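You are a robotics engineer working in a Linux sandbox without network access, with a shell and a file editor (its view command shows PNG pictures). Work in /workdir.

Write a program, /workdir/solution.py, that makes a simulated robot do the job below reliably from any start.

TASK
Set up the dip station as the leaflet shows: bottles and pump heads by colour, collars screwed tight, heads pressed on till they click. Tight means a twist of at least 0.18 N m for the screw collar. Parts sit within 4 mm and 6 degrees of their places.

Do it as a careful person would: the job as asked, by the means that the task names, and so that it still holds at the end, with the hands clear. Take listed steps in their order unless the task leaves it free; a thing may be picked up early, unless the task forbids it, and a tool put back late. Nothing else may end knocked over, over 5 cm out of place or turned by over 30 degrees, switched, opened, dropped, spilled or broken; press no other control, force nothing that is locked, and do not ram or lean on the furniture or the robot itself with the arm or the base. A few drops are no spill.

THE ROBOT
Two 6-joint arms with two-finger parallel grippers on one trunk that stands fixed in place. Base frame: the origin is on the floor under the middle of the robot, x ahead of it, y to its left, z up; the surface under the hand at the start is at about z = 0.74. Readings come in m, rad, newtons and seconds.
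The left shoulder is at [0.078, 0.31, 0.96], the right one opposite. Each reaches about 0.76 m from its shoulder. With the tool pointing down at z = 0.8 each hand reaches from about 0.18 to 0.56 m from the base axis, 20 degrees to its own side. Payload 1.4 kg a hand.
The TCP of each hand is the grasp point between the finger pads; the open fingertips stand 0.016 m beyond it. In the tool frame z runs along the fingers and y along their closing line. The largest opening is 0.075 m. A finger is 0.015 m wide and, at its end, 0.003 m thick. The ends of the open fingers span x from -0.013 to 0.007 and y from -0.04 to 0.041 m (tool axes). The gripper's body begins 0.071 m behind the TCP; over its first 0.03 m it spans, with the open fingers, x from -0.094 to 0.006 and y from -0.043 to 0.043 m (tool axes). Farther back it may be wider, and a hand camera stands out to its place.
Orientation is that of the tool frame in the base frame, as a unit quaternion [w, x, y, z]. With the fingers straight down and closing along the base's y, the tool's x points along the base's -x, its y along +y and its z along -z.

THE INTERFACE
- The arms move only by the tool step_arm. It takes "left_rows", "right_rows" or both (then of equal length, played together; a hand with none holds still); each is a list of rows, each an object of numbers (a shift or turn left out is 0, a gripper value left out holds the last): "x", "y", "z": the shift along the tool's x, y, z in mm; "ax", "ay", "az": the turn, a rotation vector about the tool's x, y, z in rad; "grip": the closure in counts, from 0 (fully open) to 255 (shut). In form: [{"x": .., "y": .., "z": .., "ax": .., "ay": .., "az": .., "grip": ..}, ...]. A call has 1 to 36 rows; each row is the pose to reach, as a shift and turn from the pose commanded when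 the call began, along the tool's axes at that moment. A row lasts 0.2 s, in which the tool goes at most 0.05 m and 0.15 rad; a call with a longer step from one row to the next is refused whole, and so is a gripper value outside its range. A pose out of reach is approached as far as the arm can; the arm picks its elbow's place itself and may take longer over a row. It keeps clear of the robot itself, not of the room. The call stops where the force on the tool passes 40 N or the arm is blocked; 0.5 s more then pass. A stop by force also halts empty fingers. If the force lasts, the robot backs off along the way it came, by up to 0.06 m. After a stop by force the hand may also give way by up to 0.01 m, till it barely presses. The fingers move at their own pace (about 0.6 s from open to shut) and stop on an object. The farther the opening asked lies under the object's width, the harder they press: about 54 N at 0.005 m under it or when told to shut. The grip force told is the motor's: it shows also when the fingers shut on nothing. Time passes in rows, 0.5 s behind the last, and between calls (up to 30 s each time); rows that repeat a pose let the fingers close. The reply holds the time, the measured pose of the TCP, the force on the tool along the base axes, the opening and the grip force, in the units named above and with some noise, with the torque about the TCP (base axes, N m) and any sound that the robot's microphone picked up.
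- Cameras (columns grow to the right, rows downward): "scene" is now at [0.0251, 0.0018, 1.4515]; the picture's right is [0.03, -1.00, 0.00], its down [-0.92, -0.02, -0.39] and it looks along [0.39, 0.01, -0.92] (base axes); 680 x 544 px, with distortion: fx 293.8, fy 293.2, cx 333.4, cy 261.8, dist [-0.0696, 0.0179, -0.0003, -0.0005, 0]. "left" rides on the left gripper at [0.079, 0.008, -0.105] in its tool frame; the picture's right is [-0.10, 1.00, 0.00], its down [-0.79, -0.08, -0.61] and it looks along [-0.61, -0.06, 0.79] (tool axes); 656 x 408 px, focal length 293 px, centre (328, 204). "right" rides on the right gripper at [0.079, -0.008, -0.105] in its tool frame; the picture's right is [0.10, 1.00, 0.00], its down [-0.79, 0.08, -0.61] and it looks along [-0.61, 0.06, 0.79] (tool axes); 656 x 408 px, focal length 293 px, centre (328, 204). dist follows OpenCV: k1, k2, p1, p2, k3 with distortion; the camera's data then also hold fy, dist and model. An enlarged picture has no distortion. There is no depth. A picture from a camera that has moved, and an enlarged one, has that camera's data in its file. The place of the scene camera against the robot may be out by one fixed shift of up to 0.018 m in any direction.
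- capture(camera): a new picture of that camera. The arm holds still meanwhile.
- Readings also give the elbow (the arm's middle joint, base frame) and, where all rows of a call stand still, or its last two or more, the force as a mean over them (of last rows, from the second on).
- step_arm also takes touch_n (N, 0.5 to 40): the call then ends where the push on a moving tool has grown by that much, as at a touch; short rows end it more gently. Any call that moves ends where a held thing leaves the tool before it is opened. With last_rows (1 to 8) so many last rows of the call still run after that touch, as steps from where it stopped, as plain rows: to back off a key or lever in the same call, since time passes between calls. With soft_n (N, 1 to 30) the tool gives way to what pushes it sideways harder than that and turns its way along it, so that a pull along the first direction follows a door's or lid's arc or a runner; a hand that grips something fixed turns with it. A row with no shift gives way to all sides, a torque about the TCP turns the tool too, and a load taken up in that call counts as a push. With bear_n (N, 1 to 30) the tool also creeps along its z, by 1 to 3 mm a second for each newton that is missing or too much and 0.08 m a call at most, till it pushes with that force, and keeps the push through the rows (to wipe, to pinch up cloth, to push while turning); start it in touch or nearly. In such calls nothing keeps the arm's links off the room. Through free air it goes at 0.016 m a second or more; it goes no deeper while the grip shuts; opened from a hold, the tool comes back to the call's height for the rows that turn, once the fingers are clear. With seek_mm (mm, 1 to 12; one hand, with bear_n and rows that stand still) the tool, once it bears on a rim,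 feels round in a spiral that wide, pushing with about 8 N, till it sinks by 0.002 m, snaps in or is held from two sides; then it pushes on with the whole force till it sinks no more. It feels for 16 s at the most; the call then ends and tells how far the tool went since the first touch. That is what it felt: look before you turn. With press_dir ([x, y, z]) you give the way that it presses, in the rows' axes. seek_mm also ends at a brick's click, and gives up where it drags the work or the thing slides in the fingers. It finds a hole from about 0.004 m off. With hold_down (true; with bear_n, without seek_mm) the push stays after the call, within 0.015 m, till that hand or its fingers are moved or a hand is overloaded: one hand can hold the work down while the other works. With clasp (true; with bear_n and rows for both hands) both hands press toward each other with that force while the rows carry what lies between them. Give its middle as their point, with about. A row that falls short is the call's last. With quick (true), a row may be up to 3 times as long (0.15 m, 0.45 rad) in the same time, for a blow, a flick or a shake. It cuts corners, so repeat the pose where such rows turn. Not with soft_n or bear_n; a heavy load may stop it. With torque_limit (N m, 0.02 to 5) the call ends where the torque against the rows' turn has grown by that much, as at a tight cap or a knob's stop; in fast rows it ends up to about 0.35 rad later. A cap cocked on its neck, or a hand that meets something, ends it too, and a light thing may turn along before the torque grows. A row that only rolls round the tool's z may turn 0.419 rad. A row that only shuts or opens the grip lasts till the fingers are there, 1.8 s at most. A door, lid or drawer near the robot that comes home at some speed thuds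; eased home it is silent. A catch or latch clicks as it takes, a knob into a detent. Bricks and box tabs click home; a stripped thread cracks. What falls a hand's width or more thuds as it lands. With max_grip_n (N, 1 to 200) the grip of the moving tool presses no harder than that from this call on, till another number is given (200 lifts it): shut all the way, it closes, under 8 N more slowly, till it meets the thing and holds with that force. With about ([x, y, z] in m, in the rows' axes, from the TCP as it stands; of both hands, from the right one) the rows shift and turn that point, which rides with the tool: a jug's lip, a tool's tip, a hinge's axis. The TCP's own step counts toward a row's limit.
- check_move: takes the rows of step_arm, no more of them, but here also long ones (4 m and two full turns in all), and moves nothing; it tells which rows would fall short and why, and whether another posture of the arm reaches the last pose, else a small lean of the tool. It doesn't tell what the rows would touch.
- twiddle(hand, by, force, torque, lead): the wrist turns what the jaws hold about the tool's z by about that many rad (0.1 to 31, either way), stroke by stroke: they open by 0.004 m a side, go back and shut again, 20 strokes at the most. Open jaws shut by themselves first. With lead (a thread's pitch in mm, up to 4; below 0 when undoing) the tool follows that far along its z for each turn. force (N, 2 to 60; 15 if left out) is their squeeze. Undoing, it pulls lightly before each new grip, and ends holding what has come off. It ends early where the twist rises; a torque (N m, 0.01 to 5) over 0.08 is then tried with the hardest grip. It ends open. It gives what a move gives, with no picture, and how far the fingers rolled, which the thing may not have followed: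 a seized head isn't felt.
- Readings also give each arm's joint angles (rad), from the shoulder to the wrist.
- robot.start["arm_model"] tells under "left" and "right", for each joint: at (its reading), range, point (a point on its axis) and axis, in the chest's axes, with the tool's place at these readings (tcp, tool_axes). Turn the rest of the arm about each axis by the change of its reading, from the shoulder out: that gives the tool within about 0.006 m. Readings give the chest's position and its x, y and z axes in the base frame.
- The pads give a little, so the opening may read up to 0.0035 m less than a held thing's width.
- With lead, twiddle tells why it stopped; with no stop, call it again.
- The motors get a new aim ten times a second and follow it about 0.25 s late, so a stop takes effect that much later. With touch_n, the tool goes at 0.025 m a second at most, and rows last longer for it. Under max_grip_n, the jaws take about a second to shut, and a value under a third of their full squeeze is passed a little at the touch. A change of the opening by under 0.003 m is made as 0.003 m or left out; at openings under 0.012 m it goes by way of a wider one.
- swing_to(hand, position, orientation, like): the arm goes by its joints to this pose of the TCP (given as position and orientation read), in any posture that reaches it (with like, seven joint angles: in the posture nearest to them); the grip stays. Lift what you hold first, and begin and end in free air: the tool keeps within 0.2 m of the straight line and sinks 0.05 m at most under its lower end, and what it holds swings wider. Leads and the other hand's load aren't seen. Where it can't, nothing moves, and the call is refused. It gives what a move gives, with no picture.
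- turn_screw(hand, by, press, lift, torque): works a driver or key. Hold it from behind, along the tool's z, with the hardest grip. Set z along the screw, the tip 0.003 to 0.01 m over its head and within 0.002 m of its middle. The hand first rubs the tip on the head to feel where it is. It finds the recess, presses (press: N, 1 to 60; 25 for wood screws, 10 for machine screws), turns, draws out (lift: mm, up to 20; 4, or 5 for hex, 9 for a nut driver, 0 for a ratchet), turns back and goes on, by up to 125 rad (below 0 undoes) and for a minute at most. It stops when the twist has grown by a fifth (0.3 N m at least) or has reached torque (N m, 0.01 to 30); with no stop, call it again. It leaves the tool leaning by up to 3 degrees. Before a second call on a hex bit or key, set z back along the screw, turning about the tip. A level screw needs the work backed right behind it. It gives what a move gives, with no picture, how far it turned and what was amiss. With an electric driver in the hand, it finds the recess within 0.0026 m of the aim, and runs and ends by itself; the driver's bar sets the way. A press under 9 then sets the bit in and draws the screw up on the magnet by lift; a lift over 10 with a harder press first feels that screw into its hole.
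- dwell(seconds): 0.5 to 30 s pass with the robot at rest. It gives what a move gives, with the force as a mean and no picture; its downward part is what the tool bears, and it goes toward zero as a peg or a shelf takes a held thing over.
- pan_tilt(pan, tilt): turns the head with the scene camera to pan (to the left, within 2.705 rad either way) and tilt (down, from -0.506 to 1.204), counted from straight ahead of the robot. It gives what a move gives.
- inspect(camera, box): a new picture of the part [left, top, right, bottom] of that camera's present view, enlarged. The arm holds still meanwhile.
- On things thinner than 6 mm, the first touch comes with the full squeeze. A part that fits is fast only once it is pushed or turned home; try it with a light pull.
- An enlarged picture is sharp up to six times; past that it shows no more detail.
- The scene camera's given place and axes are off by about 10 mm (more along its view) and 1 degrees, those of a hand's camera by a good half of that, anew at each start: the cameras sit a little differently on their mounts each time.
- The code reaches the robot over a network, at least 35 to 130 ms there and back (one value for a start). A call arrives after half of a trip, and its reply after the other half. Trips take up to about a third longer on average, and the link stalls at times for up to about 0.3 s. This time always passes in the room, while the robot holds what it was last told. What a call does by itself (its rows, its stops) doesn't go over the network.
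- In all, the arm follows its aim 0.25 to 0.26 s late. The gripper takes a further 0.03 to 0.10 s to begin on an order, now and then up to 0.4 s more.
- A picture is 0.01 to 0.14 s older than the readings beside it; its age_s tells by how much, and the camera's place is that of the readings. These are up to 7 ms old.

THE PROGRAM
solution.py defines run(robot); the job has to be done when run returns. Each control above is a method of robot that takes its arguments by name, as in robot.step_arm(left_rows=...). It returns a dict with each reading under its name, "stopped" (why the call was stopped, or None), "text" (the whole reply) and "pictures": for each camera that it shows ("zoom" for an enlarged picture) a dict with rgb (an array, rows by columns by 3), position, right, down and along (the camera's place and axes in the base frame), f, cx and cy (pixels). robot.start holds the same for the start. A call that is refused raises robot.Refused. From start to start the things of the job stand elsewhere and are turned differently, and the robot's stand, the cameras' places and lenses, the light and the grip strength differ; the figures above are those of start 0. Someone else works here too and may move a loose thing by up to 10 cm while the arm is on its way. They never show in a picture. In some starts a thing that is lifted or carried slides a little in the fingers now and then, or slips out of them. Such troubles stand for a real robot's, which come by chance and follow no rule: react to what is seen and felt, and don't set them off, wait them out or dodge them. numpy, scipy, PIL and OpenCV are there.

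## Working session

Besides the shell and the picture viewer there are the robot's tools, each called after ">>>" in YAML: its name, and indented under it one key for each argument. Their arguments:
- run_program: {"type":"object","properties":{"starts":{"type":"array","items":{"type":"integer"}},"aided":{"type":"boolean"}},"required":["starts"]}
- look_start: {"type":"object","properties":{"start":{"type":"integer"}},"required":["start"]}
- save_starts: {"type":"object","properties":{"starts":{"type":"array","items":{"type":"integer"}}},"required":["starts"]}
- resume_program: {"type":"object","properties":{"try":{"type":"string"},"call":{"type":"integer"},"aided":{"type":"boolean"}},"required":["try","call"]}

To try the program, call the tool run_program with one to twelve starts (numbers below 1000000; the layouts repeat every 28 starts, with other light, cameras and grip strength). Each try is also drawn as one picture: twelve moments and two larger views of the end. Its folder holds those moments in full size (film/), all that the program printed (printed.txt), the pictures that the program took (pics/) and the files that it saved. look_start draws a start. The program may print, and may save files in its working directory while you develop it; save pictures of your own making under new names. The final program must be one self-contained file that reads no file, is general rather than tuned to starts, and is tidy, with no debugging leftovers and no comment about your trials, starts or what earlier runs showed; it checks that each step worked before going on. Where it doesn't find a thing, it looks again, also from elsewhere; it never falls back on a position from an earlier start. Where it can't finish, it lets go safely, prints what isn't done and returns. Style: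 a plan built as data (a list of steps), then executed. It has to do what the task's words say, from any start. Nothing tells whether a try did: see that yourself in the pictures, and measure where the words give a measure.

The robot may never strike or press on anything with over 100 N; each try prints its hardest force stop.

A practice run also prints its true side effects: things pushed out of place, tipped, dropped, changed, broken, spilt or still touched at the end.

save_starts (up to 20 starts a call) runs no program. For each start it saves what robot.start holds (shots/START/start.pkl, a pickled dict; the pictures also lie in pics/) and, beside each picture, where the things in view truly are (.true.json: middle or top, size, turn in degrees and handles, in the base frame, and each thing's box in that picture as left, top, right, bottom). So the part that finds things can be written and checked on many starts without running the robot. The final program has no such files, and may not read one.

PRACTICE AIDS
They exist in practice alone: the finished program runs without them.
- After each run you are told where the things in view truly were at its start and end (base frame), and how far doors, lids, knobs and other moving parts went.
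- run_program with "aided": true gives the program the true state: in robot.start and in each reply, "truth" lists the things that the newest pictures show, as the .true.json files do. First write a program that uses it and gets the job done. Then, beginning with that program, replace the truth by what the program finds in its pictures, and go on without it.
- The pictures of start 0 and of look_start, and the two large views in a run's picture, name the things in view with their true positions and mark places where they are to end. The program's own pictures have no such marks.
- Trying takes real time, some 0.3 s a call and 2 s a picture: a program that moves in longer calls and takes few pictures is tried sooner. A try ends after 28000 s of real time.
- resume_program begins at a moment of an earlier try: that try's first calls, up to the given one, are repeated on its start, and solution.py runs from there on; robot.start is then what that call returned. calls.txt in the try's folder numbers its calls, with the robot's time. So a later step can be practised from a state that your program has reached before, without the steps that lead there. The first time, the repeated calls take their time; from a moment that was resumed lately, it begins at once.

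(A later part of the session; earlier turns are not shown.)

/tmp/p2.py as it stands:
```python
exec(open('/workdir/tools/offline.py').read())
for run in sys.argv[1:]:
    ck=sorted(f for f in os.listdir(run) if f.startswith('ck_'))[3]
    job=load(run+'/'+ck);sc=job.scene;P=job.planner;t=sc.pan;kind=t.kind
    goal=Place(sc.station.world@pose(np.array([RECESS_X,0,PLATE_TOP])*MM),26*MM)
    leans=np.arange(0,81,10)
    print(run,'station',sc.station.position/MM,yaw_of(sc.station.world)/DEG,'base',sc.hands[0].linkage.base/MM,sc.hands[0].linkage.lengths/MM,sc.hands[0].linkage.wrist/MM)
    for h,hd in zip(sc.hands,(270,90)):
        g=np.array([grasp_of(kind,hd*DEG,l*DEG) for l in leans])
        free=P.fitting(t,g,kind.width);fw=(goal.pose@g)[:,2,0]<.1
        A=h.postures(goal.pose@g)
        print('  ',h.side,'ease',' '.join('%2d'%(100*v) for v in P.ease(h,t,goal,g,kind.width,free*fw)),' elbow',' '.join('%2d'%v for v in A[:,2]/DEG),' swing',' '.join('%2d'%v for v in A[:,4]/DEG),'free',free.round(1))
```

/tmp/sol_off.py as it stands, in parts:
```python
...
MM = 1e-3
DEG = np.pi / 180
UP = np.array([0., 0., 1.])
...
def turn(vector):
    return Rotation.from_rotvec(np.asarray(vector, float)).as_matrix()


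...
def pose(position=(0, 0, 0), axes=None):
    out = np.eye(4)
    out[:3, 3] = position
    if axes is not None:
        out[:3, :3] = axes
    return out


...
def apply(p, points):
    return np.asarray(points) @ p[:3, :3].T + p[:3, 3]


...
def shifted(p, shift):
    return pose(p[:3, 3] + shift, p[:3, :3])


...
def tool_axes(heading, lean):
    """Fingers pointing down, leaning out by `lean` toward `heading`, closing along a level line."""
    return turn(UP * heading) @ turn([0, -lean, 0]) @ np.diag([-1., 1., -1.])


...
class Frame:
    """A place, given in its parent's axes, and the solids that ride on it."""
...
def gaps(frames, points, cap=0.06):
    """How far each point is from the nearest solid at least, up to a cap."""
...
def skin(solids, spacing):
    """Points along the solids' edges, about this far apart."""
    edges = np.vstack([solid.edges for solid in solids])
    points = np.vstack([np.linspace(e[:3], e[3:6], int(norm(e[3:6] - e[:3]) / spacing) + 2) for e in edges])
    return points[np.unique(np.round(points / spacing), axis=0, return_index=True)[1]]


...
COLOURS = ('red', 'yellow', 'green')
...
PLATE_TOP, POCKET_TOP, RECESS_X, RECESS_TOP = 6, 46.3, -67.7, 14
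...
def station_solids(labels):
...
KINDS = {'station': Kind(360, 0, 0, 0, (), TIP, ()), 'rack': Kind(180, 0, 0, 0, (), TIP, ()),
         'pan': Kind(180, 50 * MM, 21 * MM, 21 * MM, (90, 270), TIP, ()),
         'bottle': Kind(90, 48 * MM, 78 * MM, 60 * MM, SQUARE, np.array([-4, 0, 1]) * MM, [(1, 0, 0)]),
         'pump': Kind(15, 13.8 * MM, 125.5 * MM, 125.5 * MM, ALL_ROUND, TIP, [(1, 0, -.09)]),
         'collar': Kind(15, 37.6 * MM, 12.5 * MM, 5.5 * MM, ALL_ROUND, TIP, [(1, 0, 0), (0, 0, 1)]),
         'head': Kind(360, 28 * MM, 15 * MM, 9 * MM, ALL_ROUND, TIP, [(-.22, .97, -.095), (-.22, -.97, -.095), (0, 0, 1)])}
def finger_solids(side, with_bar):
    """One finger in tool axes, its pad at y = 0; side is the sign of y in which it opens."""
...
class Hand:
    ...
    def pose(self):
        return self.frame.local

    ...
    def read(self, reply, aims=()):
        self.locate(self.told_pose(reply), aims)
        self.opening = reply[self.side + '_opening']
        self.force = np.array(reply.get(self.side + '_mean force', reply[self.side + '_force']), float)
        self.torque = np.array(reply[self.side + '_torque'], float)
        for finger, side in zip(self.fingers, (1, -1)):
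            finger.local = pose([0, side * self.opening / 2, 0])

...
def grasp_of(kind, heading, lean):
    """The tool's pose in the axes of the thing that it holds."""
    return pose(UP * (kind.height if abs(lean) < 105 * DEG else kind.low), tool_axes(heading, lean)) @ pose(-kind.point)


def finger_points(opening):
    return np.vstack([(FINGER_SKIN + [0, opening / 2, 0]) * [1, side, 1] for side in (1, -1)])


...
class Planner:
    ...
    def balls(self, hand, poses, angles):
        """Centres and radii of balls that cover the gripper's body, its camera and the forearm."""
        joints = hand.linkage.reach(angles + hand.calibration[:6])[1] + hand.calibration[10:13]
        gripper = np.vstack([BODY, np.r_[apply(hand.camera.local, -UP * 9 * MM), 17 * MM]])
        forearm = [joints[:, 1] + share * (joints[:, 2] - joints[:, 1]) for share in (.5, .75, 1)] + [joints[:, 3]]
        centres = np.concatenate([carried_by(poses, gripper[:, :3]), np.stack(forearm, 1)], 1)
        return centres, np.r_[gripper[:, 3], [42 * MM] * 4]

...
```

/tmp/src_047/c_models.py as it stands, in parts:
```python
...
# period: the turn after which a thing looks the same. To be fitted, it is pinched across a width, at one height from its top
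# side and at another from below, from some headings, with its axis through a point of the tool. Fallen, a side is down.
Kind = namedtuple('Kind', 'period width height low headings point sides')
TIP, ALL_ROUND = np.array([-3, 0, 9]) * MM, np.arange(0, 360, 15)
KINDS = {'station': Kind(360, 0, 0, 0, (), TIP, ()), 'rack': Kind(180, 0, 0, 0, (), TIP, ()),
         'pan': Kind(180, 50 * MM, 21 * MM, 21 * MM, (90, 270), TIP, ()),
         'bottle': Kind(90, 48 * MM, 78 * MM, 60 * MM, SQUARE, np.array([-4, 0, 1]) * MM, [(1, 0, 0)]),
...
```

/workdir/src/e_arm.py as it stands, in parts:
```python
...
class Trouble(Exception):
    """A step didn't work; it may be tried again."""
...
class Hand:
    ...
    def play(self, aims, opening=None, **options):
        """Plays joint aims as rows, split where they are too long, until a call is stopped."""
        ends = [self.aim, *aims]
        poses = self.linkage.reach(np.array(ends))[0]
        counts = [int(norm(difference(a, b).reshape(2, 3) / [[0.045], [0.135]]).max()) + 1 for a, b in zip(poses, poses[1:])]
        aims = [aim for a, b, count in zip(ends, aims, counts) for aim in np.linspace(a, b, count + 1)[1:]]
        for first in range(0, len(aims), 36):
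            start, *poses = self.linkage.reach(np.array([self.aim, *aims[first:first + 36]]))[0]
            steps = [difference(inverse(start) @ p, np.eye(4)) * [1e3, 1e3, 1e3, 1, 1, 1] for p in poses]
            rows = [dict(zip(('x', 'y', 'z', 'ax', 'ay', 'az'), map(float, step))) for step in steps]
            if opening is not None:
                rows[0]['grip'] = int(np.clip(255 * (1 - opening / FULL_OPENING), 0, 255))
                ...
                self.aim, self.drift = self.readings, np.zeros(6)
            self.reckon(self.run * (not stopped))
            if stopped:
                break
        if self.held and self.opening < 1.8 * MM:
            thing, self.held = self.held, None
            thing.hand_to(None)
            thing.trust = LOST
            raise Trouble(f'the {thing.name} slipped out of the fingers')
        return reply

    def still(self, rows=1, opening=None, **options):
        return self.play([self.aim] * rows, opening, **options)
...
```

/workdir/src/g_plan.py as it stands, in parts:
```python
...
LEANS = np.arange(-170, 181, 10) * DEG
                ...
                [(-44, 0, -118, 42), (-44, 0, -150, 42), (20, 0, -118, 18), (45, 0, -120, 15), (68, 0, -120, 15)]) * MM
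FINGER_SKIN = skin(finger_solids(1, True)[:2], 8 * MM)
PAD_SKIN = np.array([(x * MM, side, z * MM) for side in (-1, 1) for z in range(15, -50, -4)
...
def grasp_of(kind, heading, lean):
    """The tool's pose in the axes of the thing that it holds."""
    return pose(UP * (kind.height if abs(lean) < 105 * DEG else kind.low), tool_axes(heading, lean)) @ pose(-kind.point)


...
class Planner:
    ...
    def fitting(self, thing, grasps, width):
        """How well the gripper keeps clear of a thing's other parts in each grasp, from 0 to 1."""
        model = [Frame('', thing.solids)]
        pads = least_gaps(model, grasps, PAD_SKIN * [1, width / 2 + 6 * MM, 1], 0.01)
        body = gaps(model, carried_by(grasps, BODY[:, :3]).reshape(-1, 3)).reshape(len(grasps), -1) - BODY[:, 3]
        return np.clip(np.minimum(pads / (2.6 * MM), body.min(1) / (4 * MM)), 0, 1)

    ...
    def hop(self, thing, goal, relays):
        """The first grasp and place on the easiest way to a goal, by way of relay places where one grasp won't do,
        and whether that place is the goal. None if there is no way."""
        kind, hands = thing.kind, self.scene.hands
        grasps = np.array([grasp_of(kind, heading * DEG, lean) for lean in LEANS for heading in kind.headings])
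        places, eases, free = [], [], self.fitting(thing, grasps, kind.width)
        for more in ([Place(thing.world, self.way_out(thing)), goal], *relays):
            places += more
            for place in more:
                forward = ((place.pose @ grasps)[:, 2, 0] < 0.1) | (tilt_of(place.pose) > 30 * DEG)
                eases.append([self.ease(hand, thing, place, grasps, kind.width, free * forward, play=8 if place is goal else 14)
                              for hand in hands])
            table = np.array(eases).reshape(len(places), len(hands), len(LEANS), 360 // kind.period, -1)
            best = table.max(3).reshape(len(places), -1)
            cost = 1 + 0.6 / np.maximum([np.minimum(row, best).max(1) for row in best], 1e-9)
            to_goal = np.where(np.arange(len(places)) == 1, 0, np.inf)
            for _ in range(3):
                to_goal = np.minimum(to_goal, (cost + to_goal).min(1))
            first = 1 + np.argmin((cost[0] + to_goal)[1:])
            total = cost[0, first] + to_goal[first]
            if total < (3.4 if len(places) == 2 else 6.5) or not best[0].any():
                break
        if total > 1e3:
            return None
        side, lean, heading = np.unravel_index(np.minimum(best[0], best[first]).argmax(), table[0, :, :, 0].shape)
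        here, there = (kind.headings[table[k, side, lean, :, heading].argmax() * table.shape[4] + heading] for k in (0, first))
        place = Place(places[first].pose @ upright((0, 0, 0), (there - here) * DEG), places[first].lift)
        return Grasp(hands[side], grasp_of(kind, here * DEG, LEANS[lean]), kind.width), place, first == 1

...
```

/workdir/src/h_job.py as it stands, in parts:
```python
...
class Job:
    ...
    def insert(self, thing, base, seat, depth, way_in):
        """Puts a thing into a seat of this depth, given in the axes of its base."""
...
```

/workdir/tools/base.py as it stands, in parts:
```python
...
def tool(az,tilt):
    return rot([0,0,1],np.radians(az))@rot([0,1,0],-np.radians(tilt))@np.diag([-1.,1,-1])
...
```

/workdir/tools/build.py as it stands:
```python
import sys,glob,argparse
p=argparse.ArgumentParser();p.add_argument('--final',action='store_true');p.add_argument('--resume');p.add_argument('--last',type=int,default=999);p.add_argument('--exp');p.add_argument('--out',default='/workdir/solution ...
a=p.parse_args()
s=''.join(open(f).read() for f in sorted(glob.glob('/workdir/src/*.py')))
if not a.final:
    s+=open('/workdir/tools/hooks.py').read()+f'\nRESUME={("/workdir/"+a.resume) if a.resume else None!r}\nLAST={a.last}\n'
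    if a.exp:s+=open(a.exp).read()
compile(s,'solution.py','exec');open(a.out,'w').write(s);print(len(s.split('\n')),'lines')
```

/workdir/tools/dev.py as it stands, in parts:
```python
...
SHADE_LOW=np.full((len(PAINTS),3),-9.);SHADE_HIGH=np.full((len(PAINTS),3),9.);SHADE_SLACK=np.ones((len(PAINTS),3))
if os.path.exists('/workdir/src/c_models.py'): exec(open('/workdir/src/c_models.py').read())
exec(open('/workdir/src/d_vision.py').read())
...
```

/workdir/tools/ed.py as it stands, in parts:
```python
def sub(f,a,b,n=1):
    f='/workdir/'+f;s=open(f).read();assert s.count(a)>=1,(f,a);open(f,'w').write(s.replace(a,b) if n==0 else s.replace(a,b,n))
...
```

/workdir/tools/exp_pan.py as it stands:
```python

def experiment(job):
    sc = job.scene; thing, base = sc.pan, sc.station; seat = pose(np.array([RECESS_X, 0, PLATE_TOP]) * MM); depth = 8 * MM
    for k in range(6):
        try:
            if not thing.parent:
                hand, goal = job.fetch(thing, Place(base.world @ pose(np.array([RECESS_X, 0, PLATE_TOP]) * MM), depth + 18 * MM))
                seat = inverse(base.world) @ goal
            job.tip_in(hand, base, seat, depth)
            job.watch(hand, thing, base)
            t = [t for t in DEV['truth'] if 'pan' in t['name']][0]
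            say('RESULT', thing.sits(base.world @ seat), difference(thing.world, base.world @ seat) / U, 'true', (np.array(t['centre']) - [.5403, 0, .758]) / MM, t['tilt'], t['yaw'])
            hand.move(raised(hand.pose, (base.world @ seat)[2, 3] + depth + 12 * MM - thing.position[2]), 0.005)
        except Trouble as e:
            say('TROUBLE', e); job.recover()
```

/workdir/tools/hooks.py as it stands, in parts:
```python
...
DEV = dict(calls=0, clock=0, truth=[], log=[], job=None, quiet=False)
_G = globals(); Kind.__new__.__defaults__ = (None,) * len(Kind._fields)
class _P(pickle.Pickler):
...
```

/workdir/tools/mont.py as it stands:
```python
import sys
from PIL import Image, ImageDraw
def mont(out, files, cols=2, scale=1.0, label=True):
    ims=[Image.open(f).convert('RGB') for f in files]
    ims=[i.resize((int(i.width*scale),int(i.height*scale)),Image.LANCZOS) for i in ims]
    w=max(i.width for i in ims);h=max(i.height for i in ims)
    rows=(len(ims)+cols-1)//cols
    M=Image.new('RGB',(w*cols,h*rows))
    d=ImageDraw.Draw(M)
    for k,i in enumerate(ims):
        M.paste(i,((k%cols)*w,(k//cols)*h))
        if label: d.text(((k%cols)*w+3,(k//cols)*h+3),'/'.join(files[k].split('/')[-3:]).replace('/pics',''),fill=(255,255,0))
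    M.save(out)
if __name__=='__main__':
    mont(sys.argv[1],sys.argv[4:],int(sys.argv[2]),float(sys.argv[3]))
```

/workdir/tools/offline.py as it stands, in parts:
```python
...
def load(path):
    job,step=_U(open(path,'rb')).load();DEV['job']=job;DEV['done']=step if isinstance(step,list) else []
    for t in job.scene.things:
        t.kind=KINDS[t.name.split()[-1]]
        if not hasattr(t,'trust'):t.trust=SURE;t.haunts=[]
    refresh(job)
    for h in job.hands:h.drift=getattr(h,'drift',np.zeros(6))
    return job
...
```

```bash
cd /workdir && cat > /tmp/c.py <<'E'
exec(open('/workdir/tools/offline.py').read())
st=[Frame('s',station_solids(COLOURS))];kind=KINDS['pan'];seat=pose(np.array([RECESS_X,0,PLATE_TOP])*MM)
fs=skin(finger_solids(1,True)[:2],1.5*MM)
def fp(o):return np.vstack([(fs+[0,o/2,0])*[1,s,1] for s in (1,-1)])
st2=[Frame('s',station_solids(COLOURS)[6:])]
print(len(fs))
for lean in (20,30,35,40,45,50):
    row=[]
    for back in (0,8,12,16,20,25):
        g=pose([0,back*MM,0])@grasp_of(kind,270*DEG,lean*DEG)
        c=[min(gaps(st2,apply(shifted(seat,[0,dy*MM,0])@g,fp(o*MM))).min() for dy in (-3,0,3))/MM for o in (49,57.5)]
        row.append('%5.1f/%4.1f'%tuple(c))
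    print(lean,' '.join(row))
E
python /tmp/c.py; sed -n '/^\[10[0-9] /,/^\[117 /p' runs/050_start57/log.txt | grep -v " look " | tr -s ' ' | cut -c1-200 | tail -8;  sed -n '/^\[15[2-9] /,/^\[164 /p' runs/050_start62/log.txt | grep -v " look \|stops so far.*N'\]$" | tr -s ' ' | cut -c1-200 | tail -12
```

```text
565
20   3.5/ 0.4   3.5/ 0.4   3.5/ 0.4   3.5/ 0.4   4.3/ 1.7   6.0/ 2.1
30   2.4/-0.5   2.4/-0.5   2.4/-0.2   4.1/ 1.6   5.8/ 1.9   3.1/ 2.3
35   1.8/-1.3   1.8/-1.3   3.0/ 0.4   4.7/ 1.7   4.2/ 2.0   1.8/ 0.9
40   0.7/-1.9   1.9/-0.7   3.5/ 1.0   3.9/ 1.8   1.7/ 1.7   0.7/-0.9
45   0.1/-2.9   2.4/-0.2   3.8/ 1.5   1.8/ 1.8   0.1/-0.3   0.1/-2.9
50   0.1/-2.4   2.9/ 0.4   1.0/ 1.0  -0.9/-0.9  -1.1/-2.0  -1.1/-3.0
[101 166s] robot: left stopped in row 5 (left hand): the held thing left the tool; the commanded pose is now the measured one 
[106 171s] confirm pan False 0.27 128 w0.09 m1.00 moved [0. 0. 0. 0. 0. 0.] err [-23.8 -1.4 7.6] yaw -0.3 tilt 1
[106 171s] line up [-14.7 -4.3 -0.4 -0.7 3.6 -0.4]
[113 181s] confirm pan False 0.30 140 w0.14 m1.00 moved [0. 0. 0. 0. 0. 0.] err [-23.5 -1.3 7.7] yaw -0.6 tilt 0
[113 181s] line up [-14.3 -4.1 -0.3 -0.8 3. -0.6]
[116 188s] robot: left stopped in row 5 (left hand): the arm was blocked; the commanded pose is now the measured one ['stops so far: 1']
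[116 188s] TROUBLE the left hand ran into something
[117 189s] robot: left ['stops so far: 1']
[152 272s] TROUBLE the fingers met something at the pan
[156 277s] TRACK pan [554.5 5.9 765. ]
```

```bash
cd /workdir && python - <<'E'
import pickle
L=pickle.load(open('runs/050_start57/log.pkl','rb'))
print([(l['call'],round(l['opening']*1e3,1)) for l in L if 97<=l['call']<=120 and l['side']=='left'])
E
cat > /tmp/e.py <<'E'
import sys; sys.path.insert(0,'/workdir/tools')
from ed import *
G,H,A,M,S='src/g_plan.py','src/h_job.py','src/e_arm.py','src/c_models.py','src/f_scene.py'
sub(M,'''side and at another from below, from some headings, with its axis through a point of the tool. Fallen, a side is down.
Kind = namedtuple('Kind', 'period width height low headings point sides')''','''side and at another from below, from some headings, with its axis through a point of the tool. Fallen, a side is down.
# The pan is pinched short of its axis and with little lean, so that the far finger's thick part goes between two pockets.
Kind = namedtuple('Kind', 'period width height low headings point sides short lean', defaults=(0, np.pi))''')
sub(M,"(90, 270), TIP, ()),","(90, 270), TIP, (), 15 * MM, 40 * DEG),")
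sub(G,'''    return pose(UP * (kind.height if abs(lean) < 105 * DEG else kind.low), tool_axes(heading, lean)) @ pose(-kind.point)''',
'''    pinch = turn(UP * heading) @ [-kind.short, 0, kind.height if abs(lean) < 105 * DEG else kind.low]
    return pose(pinch, tool_axes(heading, lean)) @ pose(-kind.point)''')
sub(G,'''        places, eases, free = [], [], self.fitting(thing, grasps, kind.width)
''','''        places, eases = [], []
        free = self.fitting(thing, grasps, kind.width) * np.repeat(np.abs(LEANS) < kind.lean + DEG, len(kind.headings))
''')
sub(G,"FINGER_SKIN = skin(finger_solids(1, True)[:2], 8 * MM)","FINGER_SKIN = skin(finger_solids(1, True)[:2], 5 * MM)")
sub(A,'''            raise Trouble(f'the {thing.name} slipped out of the fingers')
''','''            raise Trouble(f'the {thing.name} slipped out of the fingers')
        if self.held and self.opening < before - 8 * MM:
            raise Trouble(f'the {self.held.name} slid in the fingers')
''')
sub(A,'''        ends = [self.aim, *aims]
''','''        ends, before = [self.aim, *aims], self.opening
''')
sub('tools/hooks.py',"; Kind.__new__.__defaults__ = (None,) * len(Kind._fields)","")
E
python /tmp/e.py; sed -i 's/leans=np.arange(0,81,10)/leans=np.arange(20,41,10)/; s/kind.width,free\*fw))/kind.width,free*fw,play=8))/' /tmp/p2.py; python /tmp/p2.py runs/048_start37 runs/048_start36 runs/047_start28 runs/046_start{1,4,13,10} runs/048_start{40,56,59} runs/050_start6{2,3} | cut -c1-70
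```

```text
[(97, 49.5), (98, 49.5), (100, 49.5), (101, 2.0), (102, 2.0), (103, 2.0), (104, 2.0), (105, 2.0), (107, 2.0), (108, 2.0), (109, 2.0), (110, 2.0), (111, 2.0), (112, 2.0), (114, 2.0), (115, 2.0), (116, 2.0), (117, 2.0), (118, 2.0), (120, 2.0)]
runs/048_start37 station [608.8  -2.1 739.9] 0.21749478885181178 base 
   left ease  0  5  0  elbow  0 22 37  swing 17 26 36 free [1. 1. 1.]
   right ease  0  0 23  elbow  0  0 28  swing -17 -26 -35 free [1. 1. 
runs/048_start36 station [612.4 -20.3 739.9] -1.5801175139037908 base 
   left ease  0 29 50  elbow  0 30 43  swing 17 26 35 free [1. 1. 1.]
   right ease  0 14 53  elbow  0 25 39  swing -17 -26 -36 free [1. 1. 
runs/047_start28 station [621.8   1.6 739.9] 1.327920088994087 base [ 
   left ease  0 25  0  elbow  0 29 42  swing 16 25 35 free [1. 1. 1.]
   right ease 21 61 84  elbow 28 42 53  swing -17 -26 -36 free [1. 1. 
runs/046_start1 station [630.2   0.  739.9] 1.3203025189022648 base [ 
   left ease  0 34  0  elbow  2 32 45  swing 16 25 35 free [1. 1. 1.]
   right ease  0  0 41  elbow  0 19 35  swing -19 -28 -38 free [1. 1. 
runs/046_start4 station [627.2 -28.5 739.9] -1.4411093706256228 base [
   left ease  0 43  0  elbow 15 35 47  swing 15 24 34 free [1. 1. 1.]
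   right ease  0 19 54  elbow  0 27 40  swing -21 -30 -40 free [1. 1. 
runs/046_start13 station [622.   -8.2 739.9] 0.8546123562981675 base [
   left ease  0  0  0  elbow  6 32 45  swing 16 25 34 free [1. 1. 1.]
   right ease  5 52 80  elbow 22 39 50  swing -15 -24 -34 free [1. 1. 
runs/046_start10 station [609.8   0.3 739.9] 0.28637496246453387 base 
   left ease  0  1  0  elbow  0 20 36  swing 16 25 35 free [1. 1. 1.]
   right ease  0 39 69  elbow 13 34 46  swing -17 -26 -36 free [1. 1. 
runs/048_start40 station [616.8  -1.5 739.9] 0.2165248839239643 base [
   left ease  0 16 54  elbow  0 26 40  swing 16 25 34 free [1. 1. 1.]
   right ease  0 22 57  elbow  0 28 41  swing -18 -27 -37 free [1. 1. 
runs/048_start56 station [617.9  -1.4 739.9] 0.7420435650353766 base [
   left ease  0 23  0  elbow  0 28 41  swing 16 25 35 free [1. 1. 1.]
   right ease 22 62 84  elbow 28 43 53  swing -17 -26 -36 free [1. 1. 
runs/048_start59 station [607.5 -15.8 739.9] -2.326818336842005 base [
   left ease  0 27 61  elbow  0 30 42  swing 15 24 34 free [1. 1. 1.]
   right ease  0  0 34  elbow  0 11 32  swing -16 -25 -35 free [1. 1. 
runs/050_start62 station [622.6   6.  739.9] 1.9796661160893267 base [
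   left ease  0 12 14  elbow  0 24 39  swing 15 25 34 free [1. 1. 1.]
   right ease  8 53 79  elbow 23 39 50  swing -20 -29 -38 free [1. 1. 
runs/050_start63 station [599.2 -21.4 739.9] -2.593527864744136 base [
   left ease  0 22  0  elbow  0 28 41  swing 17 26 36 free [1. 1. 1.]
   right ease  0 24 58  elbow  0 28 41  swing -17 -26 -36 free [1. 1. 
```

```bash
cd /workdir && sed -i 's/range(6)/range(5)/' tools/exp_pan.py && python tools/build.py --last 3 --exp tools/exp_pan.py
```

```text
2290 lines
```

>>> run_program:
  starts: [37,57,62,63,64]
  aided: true

```text
start 37: the program ran to its end; ended at 259 s after 157 calls; force stops 0; side effects: dip pan is still touched; picture: runs/051_start37/film.png
truly, at the start (base frame, m): drip pan middle [0.354, 0.173, 0.752], turned -53.0 degrees; red dip bottle middle [0.654, 0.244, 0.801], turned -97.0 degrees; pump middle [0.628, -0.24, 0.826], turned -90.0 degrees; yellow dip bottle middle [0.555, 0.226, 0.801], turned -95.0 degrees; pump middle [0.628, -0.3, 0.826], turned -90.0 degrees; green dip bottle middle [0.478, 0.392, 0.801], turned -93.0 degrees; pump middle [0.628, -0.36, 0.826], turned -90.0 degrees; screw collar middle [0.55, -0.21, 0.749], turned -69.0 degrees; red pump head middle [0.379, -0.275, 0.752], turned 165.0 degrees; screw collar middle [0.487, -0.268, 0.749], turned -110.0 degrees; yellow pump head middle [0.385, -0.371, 0.752], turned 166.0 degrees; screw collar middle [0.529, -0.39, 0.749], turned -117.0 degrees; green pump head middle [0.368, -0.087, 0.752], turned -158.0 degrees
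truly, at the end (base frame, m): drip pan middle [0.534, -0.002, 0.767], turned -90.0 degrees; red dip bottle middle [0.654, 0.244, 0.801], turned -97.0 degrees; yellow dip bottle middle [0.555, 0.226, 0.801], turned -95.0 degrees; pump middle [0.628, -0.3, 0.826], turned -90.0 degrees; green dip bottle middle [0.478, 0.392, 0.801], turned -93.0 degrees; pump middle [0.628, -0.36, 0.826], turned -90.0 degrees; screw collar middle [0.55, -0.21, 0.749], turned -69.0 degrees; red pump head middle [0.379, -0.275, 0.752], turned 165.0 degrees; screw collar middle [0.487, -0.268, 0.749], turned -110.0 degrees; yellow pump head middle [0.385, -0.371, 0.752], turned 166.0 degrees; green pump head middle [0.368, -0.087, 0.752], turned -158.0 degrees; leaflet middle [0.808, 0.234, 0.873], turned -87.0 degrees

start 57: the program ran to its end; ended at 225 s after 133 calls; force stops 0; side effects: dip pan is still touched; picture: runs/051_start57/film.png
truly, at the start (base frame, m): drip pan middle [0.398, 0.123, 0.752], turned -114.0 degrees; red dip bottle middle [0.609, 0.307, 0.801], turned -68.0 degrees; pump middle [0.628, -0.24, 0.826], turned -90.0 degrees; yellow dip bottle middle [0.527, 0.228, 0.801], turned -75.0 degrees; pump middle [0.628, -0.3, 0.826], turned -90.0 degrees; green dip bottle middle [0.437, 0.414, 0.801], turned -55.0 degrees; pump middle [0.628, -0.36, 0.826], turned -90.0 degrees; screw collar middle [0.574, -0.196, 0.749], turned -110.0 degrees; red pump head middle [0.306, -0.145, 0.752], turned 164.0 degrees; screw collar middle [0.511, -0.21, 0.749], turned -99.0 degrees; yellow pump head middle [0.468, -0.339, 0.752], turned 160.0 degrees; screw collar middle [0.571, -0.333, 0.749], turned -67.0 degrees; green pump head middle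 [0.352, -0.053, 0.752], turned -156.0 degrees
truly, at the end (base frame, m): drip pan middle [0.537, -0.001, 0.771], turned -90.0 degrees; red dip bottle middle [0.609, 0.307, 0.801], turned -68.0 degrees; pump middle [0.628, -0.24, 0.826], turned -90.0 degrees; yellow dip bottle middle [0.527, 0.228, 0.801], turned -75.0 degrees; pump middle [0.628, -0.3, 0.826], turned -90.0 degrees; green dip bottle middle [0.437, 0.414, 0.801], turned -55.0 degrees; pump middle [0.628, -0.36, 0.826], turned -90.0 degrees; screw collar middle [0.574, -0.196, 0.749], turned -110.0 degrees; red pump head middle [0.306, -0.145, 0.752], turned 164.0 degrees; screw collar middle [0.511, -0.21, 0.749], turned -99.0 degrees; yellow pump head middle [0.468, -0.339, 0.752], turned 160.0 degrees; screw collar middle [0.571, -0.333, 0.749], turned -67.0 degrees; green pump head middle [0.352, -0.053, 0.752], turned -156.0 degrees; leaflet middle [0.785, 0.307, 0.873], turned -82.0 degrees

start 62: the program ran to its end; ended at 267 s after 140 calls; force stops 0; side effects: dip pan is still touched; picture: runs/051_start62/film.png
truly, at the start (base frame, m): drip pan middle [0.361, 0.167, 0.752], turned -102.0 degrees; red dip bottle middle [0.657, 0.293, 0.801], turned -74.0 degrees; pump middle [0.628, -0.24, 0.826], turned -90.0 degrees; yellow dip bottle middle [0.532, 0.234, 0.801], turned -101.0 degrees; pump middle [0.628, -0.3, 0.826], turned -90.0 degrees; green dip bottle middle [0.57, 0.38, 0.801], turned -52.0 degrees; pump middle [0.628, -0.36, 0.826], turned -90.0 degrees; screw collar middle [0.403, -0.075, 0.749], turned -93.0 degrees; red pump head middle [0.315, -0.223, 0.752], turned -169.0 degrees; screw collar middle [0.518, -0.213, 0.749], turned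 -83.0 degrees; yellow pump head middle [0.444, -0.371, 0.752], turned -151.0 degrees; screw collar middle [0.518, -0.298, 0.749], turned -87.0 degrees; green pump head middle [0.409, -0.169, 0.752], turned 177.0 degrees
truly, at the end (base frame, m): drip pan middle [0.537, -0.002, 0.768], turned -90.0 degrees; red dip bottle middle [0.657, 0.293, 0.801], turned -74.0 degrees; pump middle [0.628, -0.24, 0.826], turned -90.0 degrees; yellow dip bottle middle [0.532, 0.234, 0.801], turned -101.0 degrees; pump middle [0.628, -0.3, 0.826], turned -90.0 degrees; green dip bottle middle [0.57, 0.38, 0.801], turned -52.0 degrees; pump middle [0.628, -0.36, 0.826], turned -90.0 degrees; screw collar middle [0.403, -0.075, 0.749], turned -93.0 degrees; red pump head middle [0.315, -0.223, 0.752], turned -169.0 degrees; screw collar middle [0.518, -0.213, 0.749], turned -83.0 degrees; yellow pump head middle [0.444, -0.371, 0.752], turned -151.0 degrees; screw collar middle [0.518, -0.298, 0.749], turned -87.0 degrees; green pump head middle [0.409, -0.169, 0.752], turned 177.0 degrees; leaflet middle [0.814, 0.266, 0.873], turned -90.0 degrees

start 63: the program ran to its end; ended at 229 s after 134 calls; force stops 0; side effects: dip pan is still touched; picture: runs/051_start63/film.png
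truly, at the start (base frame, m): drip pan middle [0.411, 0.24, 0.752], turned -121.0 degrees; red dip bottle middle [0.648, 0.204, 0.801], turned -76.0 degrees; pump middle [0.628, -0.24, 0.826], turned -90.0 degrees; yellow dip bottle middle [0.563, 0.221, 0.801], turned -74.0 degrees; pump middle [0.628, -0.3, 0.826], turned -90.0 degrees; green dip bottle middle [0.435, 0.396, 0.801], turned -70.0 degrees; pump middle [0.628, -0.36, 0.826], turned -90.0 degrees; screw collar middle [0.518, -0.212, 0.749], turned -106.0 degrees; red pump head middle [0.4, -0.289, 0.752], turned -173.0 degrees; screw collar middle [0.516, -0.279, 0.749], turned -96.0 degrees; yellow pump head middle [0.443, -0.401, 0.752], turned 163.0 degrees; screw collar middle [0.548, -0.392, 0.749], turned -96.0 degrees; green pump head middle [0.405, -0.052, 0.752], turned -126.0 degrees
truly, at the end (base frame, m): drip pan middle [0.535, -0.002, 0.767], turned -90.0 degrees; red dip bottle middle [0.648, 0.204, 0.801], turned -76.0 degrees; pump middle [0.628, -0.24, 0.826], turned -90.0 degrees; yellow dip bottle middle [0.563, 0.221, 0.801], turned -74.0 degrees; pump middle [0.628, -0.3, 0.826], turned -90.0 degrees; green dip bottle middle [0.435, 0.396, 0.801], turned -70.0 degrees; pump middle [0.628, -0.36, 0.826], turned -90.0 degrees; screw collar middle [0.518, -0.212, 0.749], turned -106.0 degrees; red pump head middle [0.4, -0.289, 0.752], turned -173.0 degrees; screw collar middle [0.516, -0.279, 0.749], turned -96.0 degrees; yellow pump head middle [0.443, -0.401, 0.752], turned 163.0 degrees; screw collar middle [0.548, -0.392, 0.749], turned -96.0 degrees; green pump head middle [0.405, -0.052, 0.752], turned -126.0 degrees; leaflet middle [0.849, 0.196, 0.873], turned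 -96.0 degrees

start 64: the program ran to its end; ended at 211 s after 125 calls; force stops 0; side effects: dip pan is still touched; picture: runs/051_start64/film.png
truly, at the start (base frame, m): drip pan middle [0.412, 0.22, 0.752], turned -83.0 degrees; red dip bottle middle [0.686, 0.201, 0.801], turned -87.0 degrees; pump middle [0.628, -0.24, 0.826], turned -90.0 degrees; yellow dip bottle middle [0.535, 0.243, 0.801], turned -69.0 degrees; pump middle [0.628, -0.3, 0.826], turned -90.0 degrees; green dip bottle middle [0.584, 0.395, 0.801], turned -70.0 degrees; pump middle [0.628, -0.36, 0.826], turned -90.0 degrees; screw collar middle [0.516, -0.211, 0.749], turned -64.0 degrees; red pump head middle [0.367, -0.214, 0.752], turned -147.0 degrees; screw collar middle [0.538, -0.275, 0.749], turned -88.0 degrees; yellow pump head middle [0.467, -0.4, 0.752], turned 169.0 degrees; screw collar middle [0.555, -0.394, 0.749], turned -90.0 degrees; green pump head middle [0.445, -0.068, 0.752], turned -151.0 degrees
truly, at the end (base frame, m): drip pan middle [0.536, 0.002, 0.768], turned -90.0 degrees; red dip bottle middle [0.686, 0.201, 0.801], turned -87.0 degrees; pump middle [0.628, -0.24, 0.826], turned -90.0 degrees; yellow dip bottle middle [0.535, 0.243, 0.801], turned -69.0 degrees; pump middle [0.628, -0.3, 0.826], turned -90.0 degrees; green dip bottle middle [0.584, 0.395, 0.801], turned -70.0 degrees; pump middle [0.628, -0.36, 0.826], turned -90.0 degrees; screw collar middle [0.516, -0.211, 0.749], turned -64.0 degrees; red pump head middle [0.367, -0.214, 0.752], turned -147.0 degrees; screw collar middle [0.538, -0.275, 0.749], turned -88.0 degrees; yellow pump head middle [0.467, -0.4, 0.752], turned 169.0 degrees; screw collar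 middle [0.555, -0.394, 0.749], turned -90.0 degrees; green pump head middle [0.445, -0.068, 0.752], turned -151.0 degrees; leaflet middle [0.843, 0.333, 0.873], turned -92.0 degrees
```

```bash
cd /workdir; for d in runs/051_*; do echo == $d; grep "RESULT\|HOP\|TROUBLE\|Error\|blocked\|its limit" $d/log.txt | tr -s ' ' | cut -c1-130; grep tipped $d/log.txt | sed 's/.*\] \[/[/' | tr -s ' ' | tr '\n' ' '; echo; done
```

```text
== runs/051_start37
[32 53s] HOP pan left lean 0 False [440. 120. 740.] tilt 0>0
[57 87s] HOP pan right lean 40 True [537.9 4.7 745.9] tilt 0>0
[91 142s] RESULT True [-0.4 -1.2 1. 0.8 -0.1 -0. ] true [-1.3 -1. 1. ] 1 -90.0
[113 178s] RESULT True [-0.2 -1.2 0.8 0.6 0. -0. ] true [-0.3 0. 1. ] 1 -90.0
[122 196s] RESULT True [ 0.1 -1.1 1. 1. -0.1 -0.4] true [-0.3 -1. 1. ] 1 -90.0
[136 222s] RESULT True [-0.3 -1.2 1. 0.4 -0.1 -0.1] true [-1.3 0. 1. ] 1 -90.0
[156 255s] RESULT True [-0.3 -1.1 1.1 0.6 -0.2 -0.1] true [-0.3 -1. 1. ] 1 -90.0
[-4. -1.8 2.3] [-2.9 -1. 2.8] [ 1.5 -0.5 4.1] [ 0.6 -1.9 4.7] [-3.8 -2. 2.9] 
== runs/051_start57
[32 51s] HOP pan right lean 40 True [560.5 -4.6 745.9] tilt 0>0
[62 98s] RESULT True [-0.4 -0.3 0.5 0.1 0.8 -0. ] true [-0.3 0. 1. ] 2 -90.0
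[77 126s] RESULT True [ 0.1 -0.6 0.6 -0. 0.4 -0. ] true [-0.3 0. 1. ] 1 -90.0
[100 165s] RESULT True [ 0.3 -0.1 0.6 -0. 0.4 -0. ] true [0.7 0. 1. ] 1 -90.0
[113 189s] RESULT True [ 0.1 0.1 0.4 0.3 0. -0.1] true [-0.3 0. 0. ] 1 -90.0
[132 221s] RESULT True [ 0.2 -0.2 0.6 0. 0.1 0. ] true [0.7 0. 0. ] 1 -90.0
[-2.7 -1.5 3.3] [ 0.6 -1.3 4.4] [-4.1 -2.3 -0. ] [ 1.5 -1.2 5.3] [ 0.1 -0.9 4.2] 
== runs/051_start62
[32 53s] HOP pan right lean 40 True [554.1 13.8 745.9] tilt 0>0
[42 69s] TROUBLE the pan slipped out of the fingers
[57 94s] HOP pan right lean 40 True [554.3 13.9 745.9] tilt 0>0
[94 183s] RESULT True [0.1 0.1 0.5 0.1 0.3 0. ] true [0.7 0. 0. ] 1 -90.0
[104 203s] RESULT True [-0.7 -0.3 0.6 0.4 0.6 -0.1] true [-0.3 -1. 1. ] 1 -90.0
[123 235s] RESULT True [-0.8 -0.4 0.5 0.1 0.6 -0. ] true [-0.3 -1. 1. ] 1 -90.0
[139 263s] RESULT True [ 0.1 0.1 0.4 0.1 0.4 -0.1] true [0.7 0. 0. ] 1 -90.0
[-3.8 -1.6 0.6] [1.1 0.5 5.1] [-1.9 -0.7 3.9] [-1.7 -0.4 2.5] 
== runs/051_start63
[32 54s] HOP pan right lean 40 True [532.5 -15.1 745.9] tilt 0>0
[61 102s] RESULT True [-1. -1.3 0.5 -0.1 0.5 0.1] true [-0.3 -1. 0. ] 1 -90.0
[81 136s] RESULT True [-0.3 -0.3 0.3 0.3 0.2 0. ] true [-0.3 0. 0. ] 1 -90.0
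[92 157s] RESULT True [-0.1 -0.1 0.3 0.4 0.2 0. ] true [0.7 0. 0. ] 1 -90.0
[115 195s] RESULT True [-1.4 0.4 0.5 0.7 0.7 -0.1] true [-0.3 -1. 1. ] 1 -90.0
[133 225s] RESULT True [-0.6 0.1 0.5 0.4 0.3 0.1] true [-0.3 0. 0. ] 1 -90.0
[-2.9 -1.6 3.5] [-3.2 -1.5 2.4] [-1.1 -0.6 3.6] [-1.1 -1.2 4.6] [-3.1 -1.5 1.4] 
== runs/051_start64
[32 51s] HOP pan left lean 40 True [543.9 -17.3 745.9] tilt 0>0
[61 98s] RESULT True [-1.4 0. 0.3 -0.5 0.5 0.2] true [-0.3 0. 0. ] 0 -90.0
[72 120s] RESULT True [-1. -0.1 0.4 -0.7 0.5 0. ] true [-0.3 0. 0. ] 0 -90.0
[87 146s] RESULT True [-0.1 0.6 0.3 -0.3 0.4 0.1] true [-0.3 0. 0. ] 0 -90.0
[108 180s] RESULT True [0.1 1.3 0.5 0.1 0.5 0.1] true [0.7 0. 0. ] 1 -90.0
[124 207s] RESULT True [-0.1 1. 0.4 -0.4 0.7 -0.1] true [-0.3 0. 0. ] 1 -90.0
[ 1. -0.1 5.7] [-2.1 0.7 3.1] [-2.8 0.8 1.3] [-4.2 1.4 2.7] [-0.4 0.3 4.6] 
```

```bash
cd /workdir && rm -rf /tmp/src_051 && cp -r src /tmp/src_051 && awk '/STEP 13/{f=1} f' runs/048_start40/log.txt | grep "STEP\|HOP\|HEAD\|DROP\|TROUBLE\|RESCUE\|RELEASE\|IDENT\|TRACK\|yellow\|thud" | tr -s ' ' | cut -c1-170 | awk '/HEAD/{g=1} g' | head -60
```

```text
[1360 2178s] HEAD [ -0.5 0.4 -10. 0.5 0.5 -0.7]
[1360 2178s] STEP 14 press the head onto the left pump
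[1360 2178s] HOP red head left lean 50 True [616.4 83.4 908.4] tilt 0>0
[1376 2205s] DROP red head 12 34 [433. -65.8 854. ]
[1377 2206s] robot: left ['heard: thud']
[1378 2208s] TROUBLE the red head slipped out of the fingers
[1383 2214s] STEP 15 press the head onto the right pump
[1383 2214s] TRACK red head [443.2 -31.4 765. ]
[1393 2231s] IDENTIFIED red head 12 of 60 0.87 252 c0.63 True tilt 85 [-174.6 -5.9 13.1] err [-1.9 -0.1 0.6] yaw 59.2 tilt 84
[1393 2231s] HOP green head right lean 0 False [ 440. -180. 740.] tilt 0>0
[1418 2293s] HOP green head right lean 50 True [617.4 -85.6 908.3] tilt 0>0
[1453 2339s] HEAD [ -0.3 0.5 -10. 0.8 0.4 0.2]
[1453 2339s] STEP 14 press the head onto the left pump
[1453 2339s] RESCUE red head left w 28 tool z [-0.17, -0.17, -0.97] slant 0.05 [ 1. -3.6 6.4]
[1468 2365s] RELEASE red head [428.8 -4.8 744.9] tilt 20 lean 50
[1476 2385s] TRACK red head [431. -0.6 765. ]
[1486 2400s] IDENTIFIED red head 13 of 62 0.96 249 c0.68 True tilt 0 [-189.7 0.7 0.1] err [-2.2 -0.7 -0.4] yaw -0.3 tilt 0
[1486 2400s] HOP red head right lean 10 False [440. -60. 740.] tilt 0>0
[1510 2462s] HOP red head left lean 50 True [616.4 83.3 908.4] tilt 0>0
[1554 2522s] HEAD [ 0.5 0.1 -9.9 -0.4 0.6 -1.6]
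[1554 2522s] STEP 16 take the hands clear
```

```bash
cd /workdir && cat > /tmp/t.py <<'E'
import json,glob,sys
run,name=sys.argv[1],sys.argv[2]
import pickle
log=pickle.load(open(run+'/log.pkl','rb'));log=[l for l in log if l['name'] in('capture','inspect')]
files=[f for f in sorted(glob.glob(run+'/pics/*.json'),key=lambda f:int(f.split('/')[-1].split('_')[0])) if '/000_' not in f and 'true' not in f]
print(len(files),len(log),len(glob.glob(run+'/pics/*true*')))
E
python /tmp/t.py runs/048_start40 yellow; awk '/^\[1335 /{f=1} f' runs/048_start40/log.txt | grep -v " look " | tr -s ' ' | cut -c1-150 | awk 'NR<=24'; python tools/mont.py /tmp/m.jpg 3 0.45 runs/048_start40/ov_1360_l.jpg runs/048_start40/ov_1360_r.jpg runs/048_start40/ov_1453_l.jpg runs/048_start40/ov_1453_r.jpg runs/048_start40/ov_1554_l.jpg runs/048_start40/ov_1554_r.jpg
```

```text
621 621 0
```

View /tmp/m.jpg

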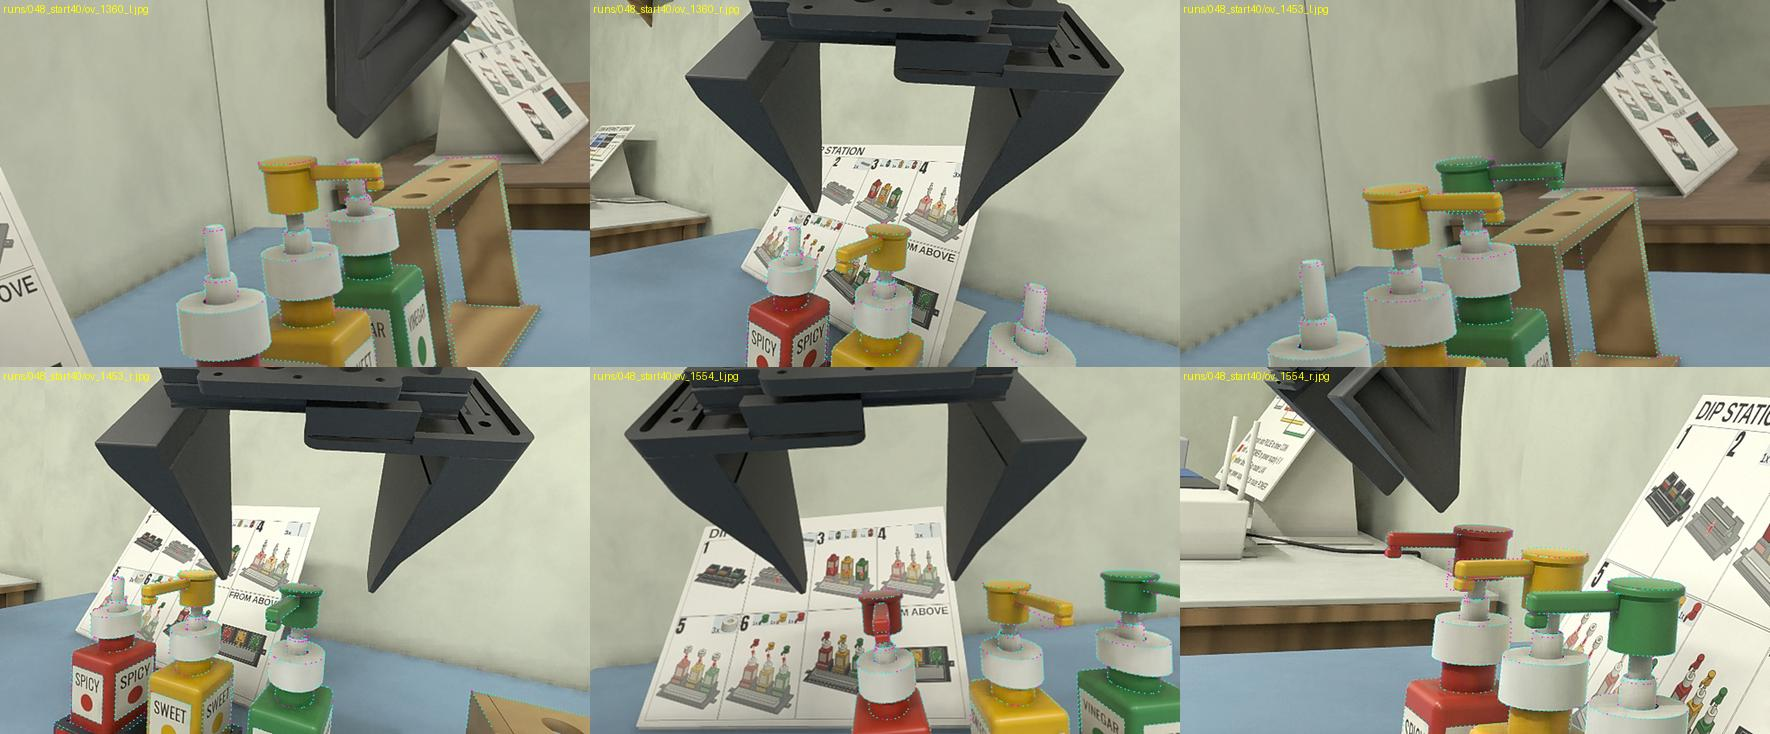

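```bash
cd /workdir && cat > /tmp/t.py <<'E'
exec(open('/workdir/tools/offline.py').read())
run='runs/048_start40';cks=sorted(f for f in os.listdir(run) if f.startswith('ck_'));job=load(run+'/ck_1453.pkl');sc=job.scene;P=job.planner
L=pickle.load(open(run+'/log.pkl','rb'));y=sc.heads['yellow']
for l in L:
    if l['call']>1453 and l['name']=='step_arm':
        h=job.hands[l['side']=='right'];c,r=P.balls(h,l['pose'][None],l['angles'][None])
        g=(gaps([y],c[0],.2)-r);f=gaps([y],apply(l['pose'],finger_points(l['opening'])),.2).min()
        if min(g.min(),f)<.06:print(l['call'],l['side'],l['pose'][:3,3]/MM,'body %.0f (%d) fingers %.0f'%(g.min()/MM,g.argmin(),f/MM),l['force'])
E
python /tmp/t.py | head -40; ls runs/048_start40/ov_1[45]*.jpg | sed 's/.*ov_//' | awk -F_ '$1>1453' | tr '\n' ' '
```

```text
1456 left [449.2   6.1 808.7] body 53 (24) fingers 71 [-2.7  2.3  0. ]
1458 left [449.6   4.  807.4] body 52 (24) fingers 82 [-0.   0.1  0.4]
1459 left [451.2  -1.  790.3] body 48 (25) fingers 88 [-0.9  0.4  0.5]
1460 left [447.2  -3.5 766.8] body 49 (25) fingers 91 [-0.5  0.2  1.3]
1462 left [447.5  -3.2 765.6] body 49 (25) fingers 98 [-0.7  1.3  2.4]
1463 left [445.3  -1.9 795.8] body 51 (24) fingers 97 [-1.3  0.  -1.6]
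1468 left [445.7  -2.8 825.3] body 50 (24) fingers 77 [-0.4 -0.9 -0.8]
1525 left [607.8  85.6 942.4] body 56 (0) fingers 52 [-2.5  1.1 -0.5]
1528 left [605.7  82.3 933.1] body 55 (0) fingers 49 [-1.2  1.2 -0.4]
1531 left [606.6  83.5 930.9] body 55 (0) fingers 50 [-1.9 -0.8 -0.1]
1534 left [604.8  84.3 932.7] body 57 (0) fingers 51 [-0.1  0.   0.7]
1535 left [606.8  83.3 931.4] body 55 (0) fingers 50 [-1.   0.5  0.2]
1538 left [606.7  81.6 932.2] body 54 (0) fingers 48 [-0.1 -0.7 -0.1]
1539 left [606.2  83.  931.3] body 55 (0) fingers 50 [-0.7  0.2  1.4]
1540 left [608.8  82.  928.1] body 54 (0) fingers 48 [-1.1  1.4 -2.1]
1543 left [606.3  85.1 922.9] body 56 (0) fingers 51 [-1.4  0.4  3.3]
1544 left [605.6  84.9 919.3] body 56 (6) fingers 50 [-0.7  0.3  8.1]
1545 left [604.2  85.5 915.5] body 52 (6) fingers 49 [-1.8  0.8 13.1]
1546 left [603.4  85.2 910.9] body 48 (6) fingers 48 [ 1.3 -0.3 14.7]
1547 left [606.1  84.6 921.3] body 56 (0) fingers 50 [-1.8 -0.5 -2.3]
1550 left [607.1  83.9 919.2] body 55 (0) fingers 45 [ 1.  -0.4 -0.6]
1551 left [572.1  82.7 949.2] body 82 (0) fingers 57 [ 2.5 -0.7 -0.4]
1552 left [571.   83.3 948.1] body 83 (0) fingers 42 [ 2.8 -1.3 -0.1]
1455_r.jpg 1457_l.jpg 1461_l.jpg 1465_l.jpg 1467_l.jpg 1467_r.jpg 1472_l.jpg 1472_r.jpg 1478_l.jpg 1480_r.jpg 1481_r.jpg 1483_r.jpg 1485_l.jpg 1486_a.jpg 1486_b.jpg 1486_l.jpg 1488_l.jpg 1490_r.jpg 1495_r.jpg 1499_r.jpg 1502_l.jpg 1502_r.jpg 1510_l.jpg 1510_r.jpg 1512_r.jpg 1514_l.jpg 1518_l.jpg 1524_l.jpg 1527_l.jpg 1527_r.jpg 1530_l.jpg 1530_r.jpg 1533_l.jpg 1533_r.jpg 1537_l.jpg 1537_r.jpg 1542_l.jpg 1542_r.jpg 1549_l.jpg 1549_r.jpg 1554_l.jpg 1554_r.jpg 1556_l.jpg 
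```

```bash
cd /workdir && python tools/mont.py /tmp/m.jpg 3 0.42 runs/048_start40/ov_{1455_r,1472_r,1485_l,1510_l,1512_r,1527_r}.jpg
```

```text
(no output)
```

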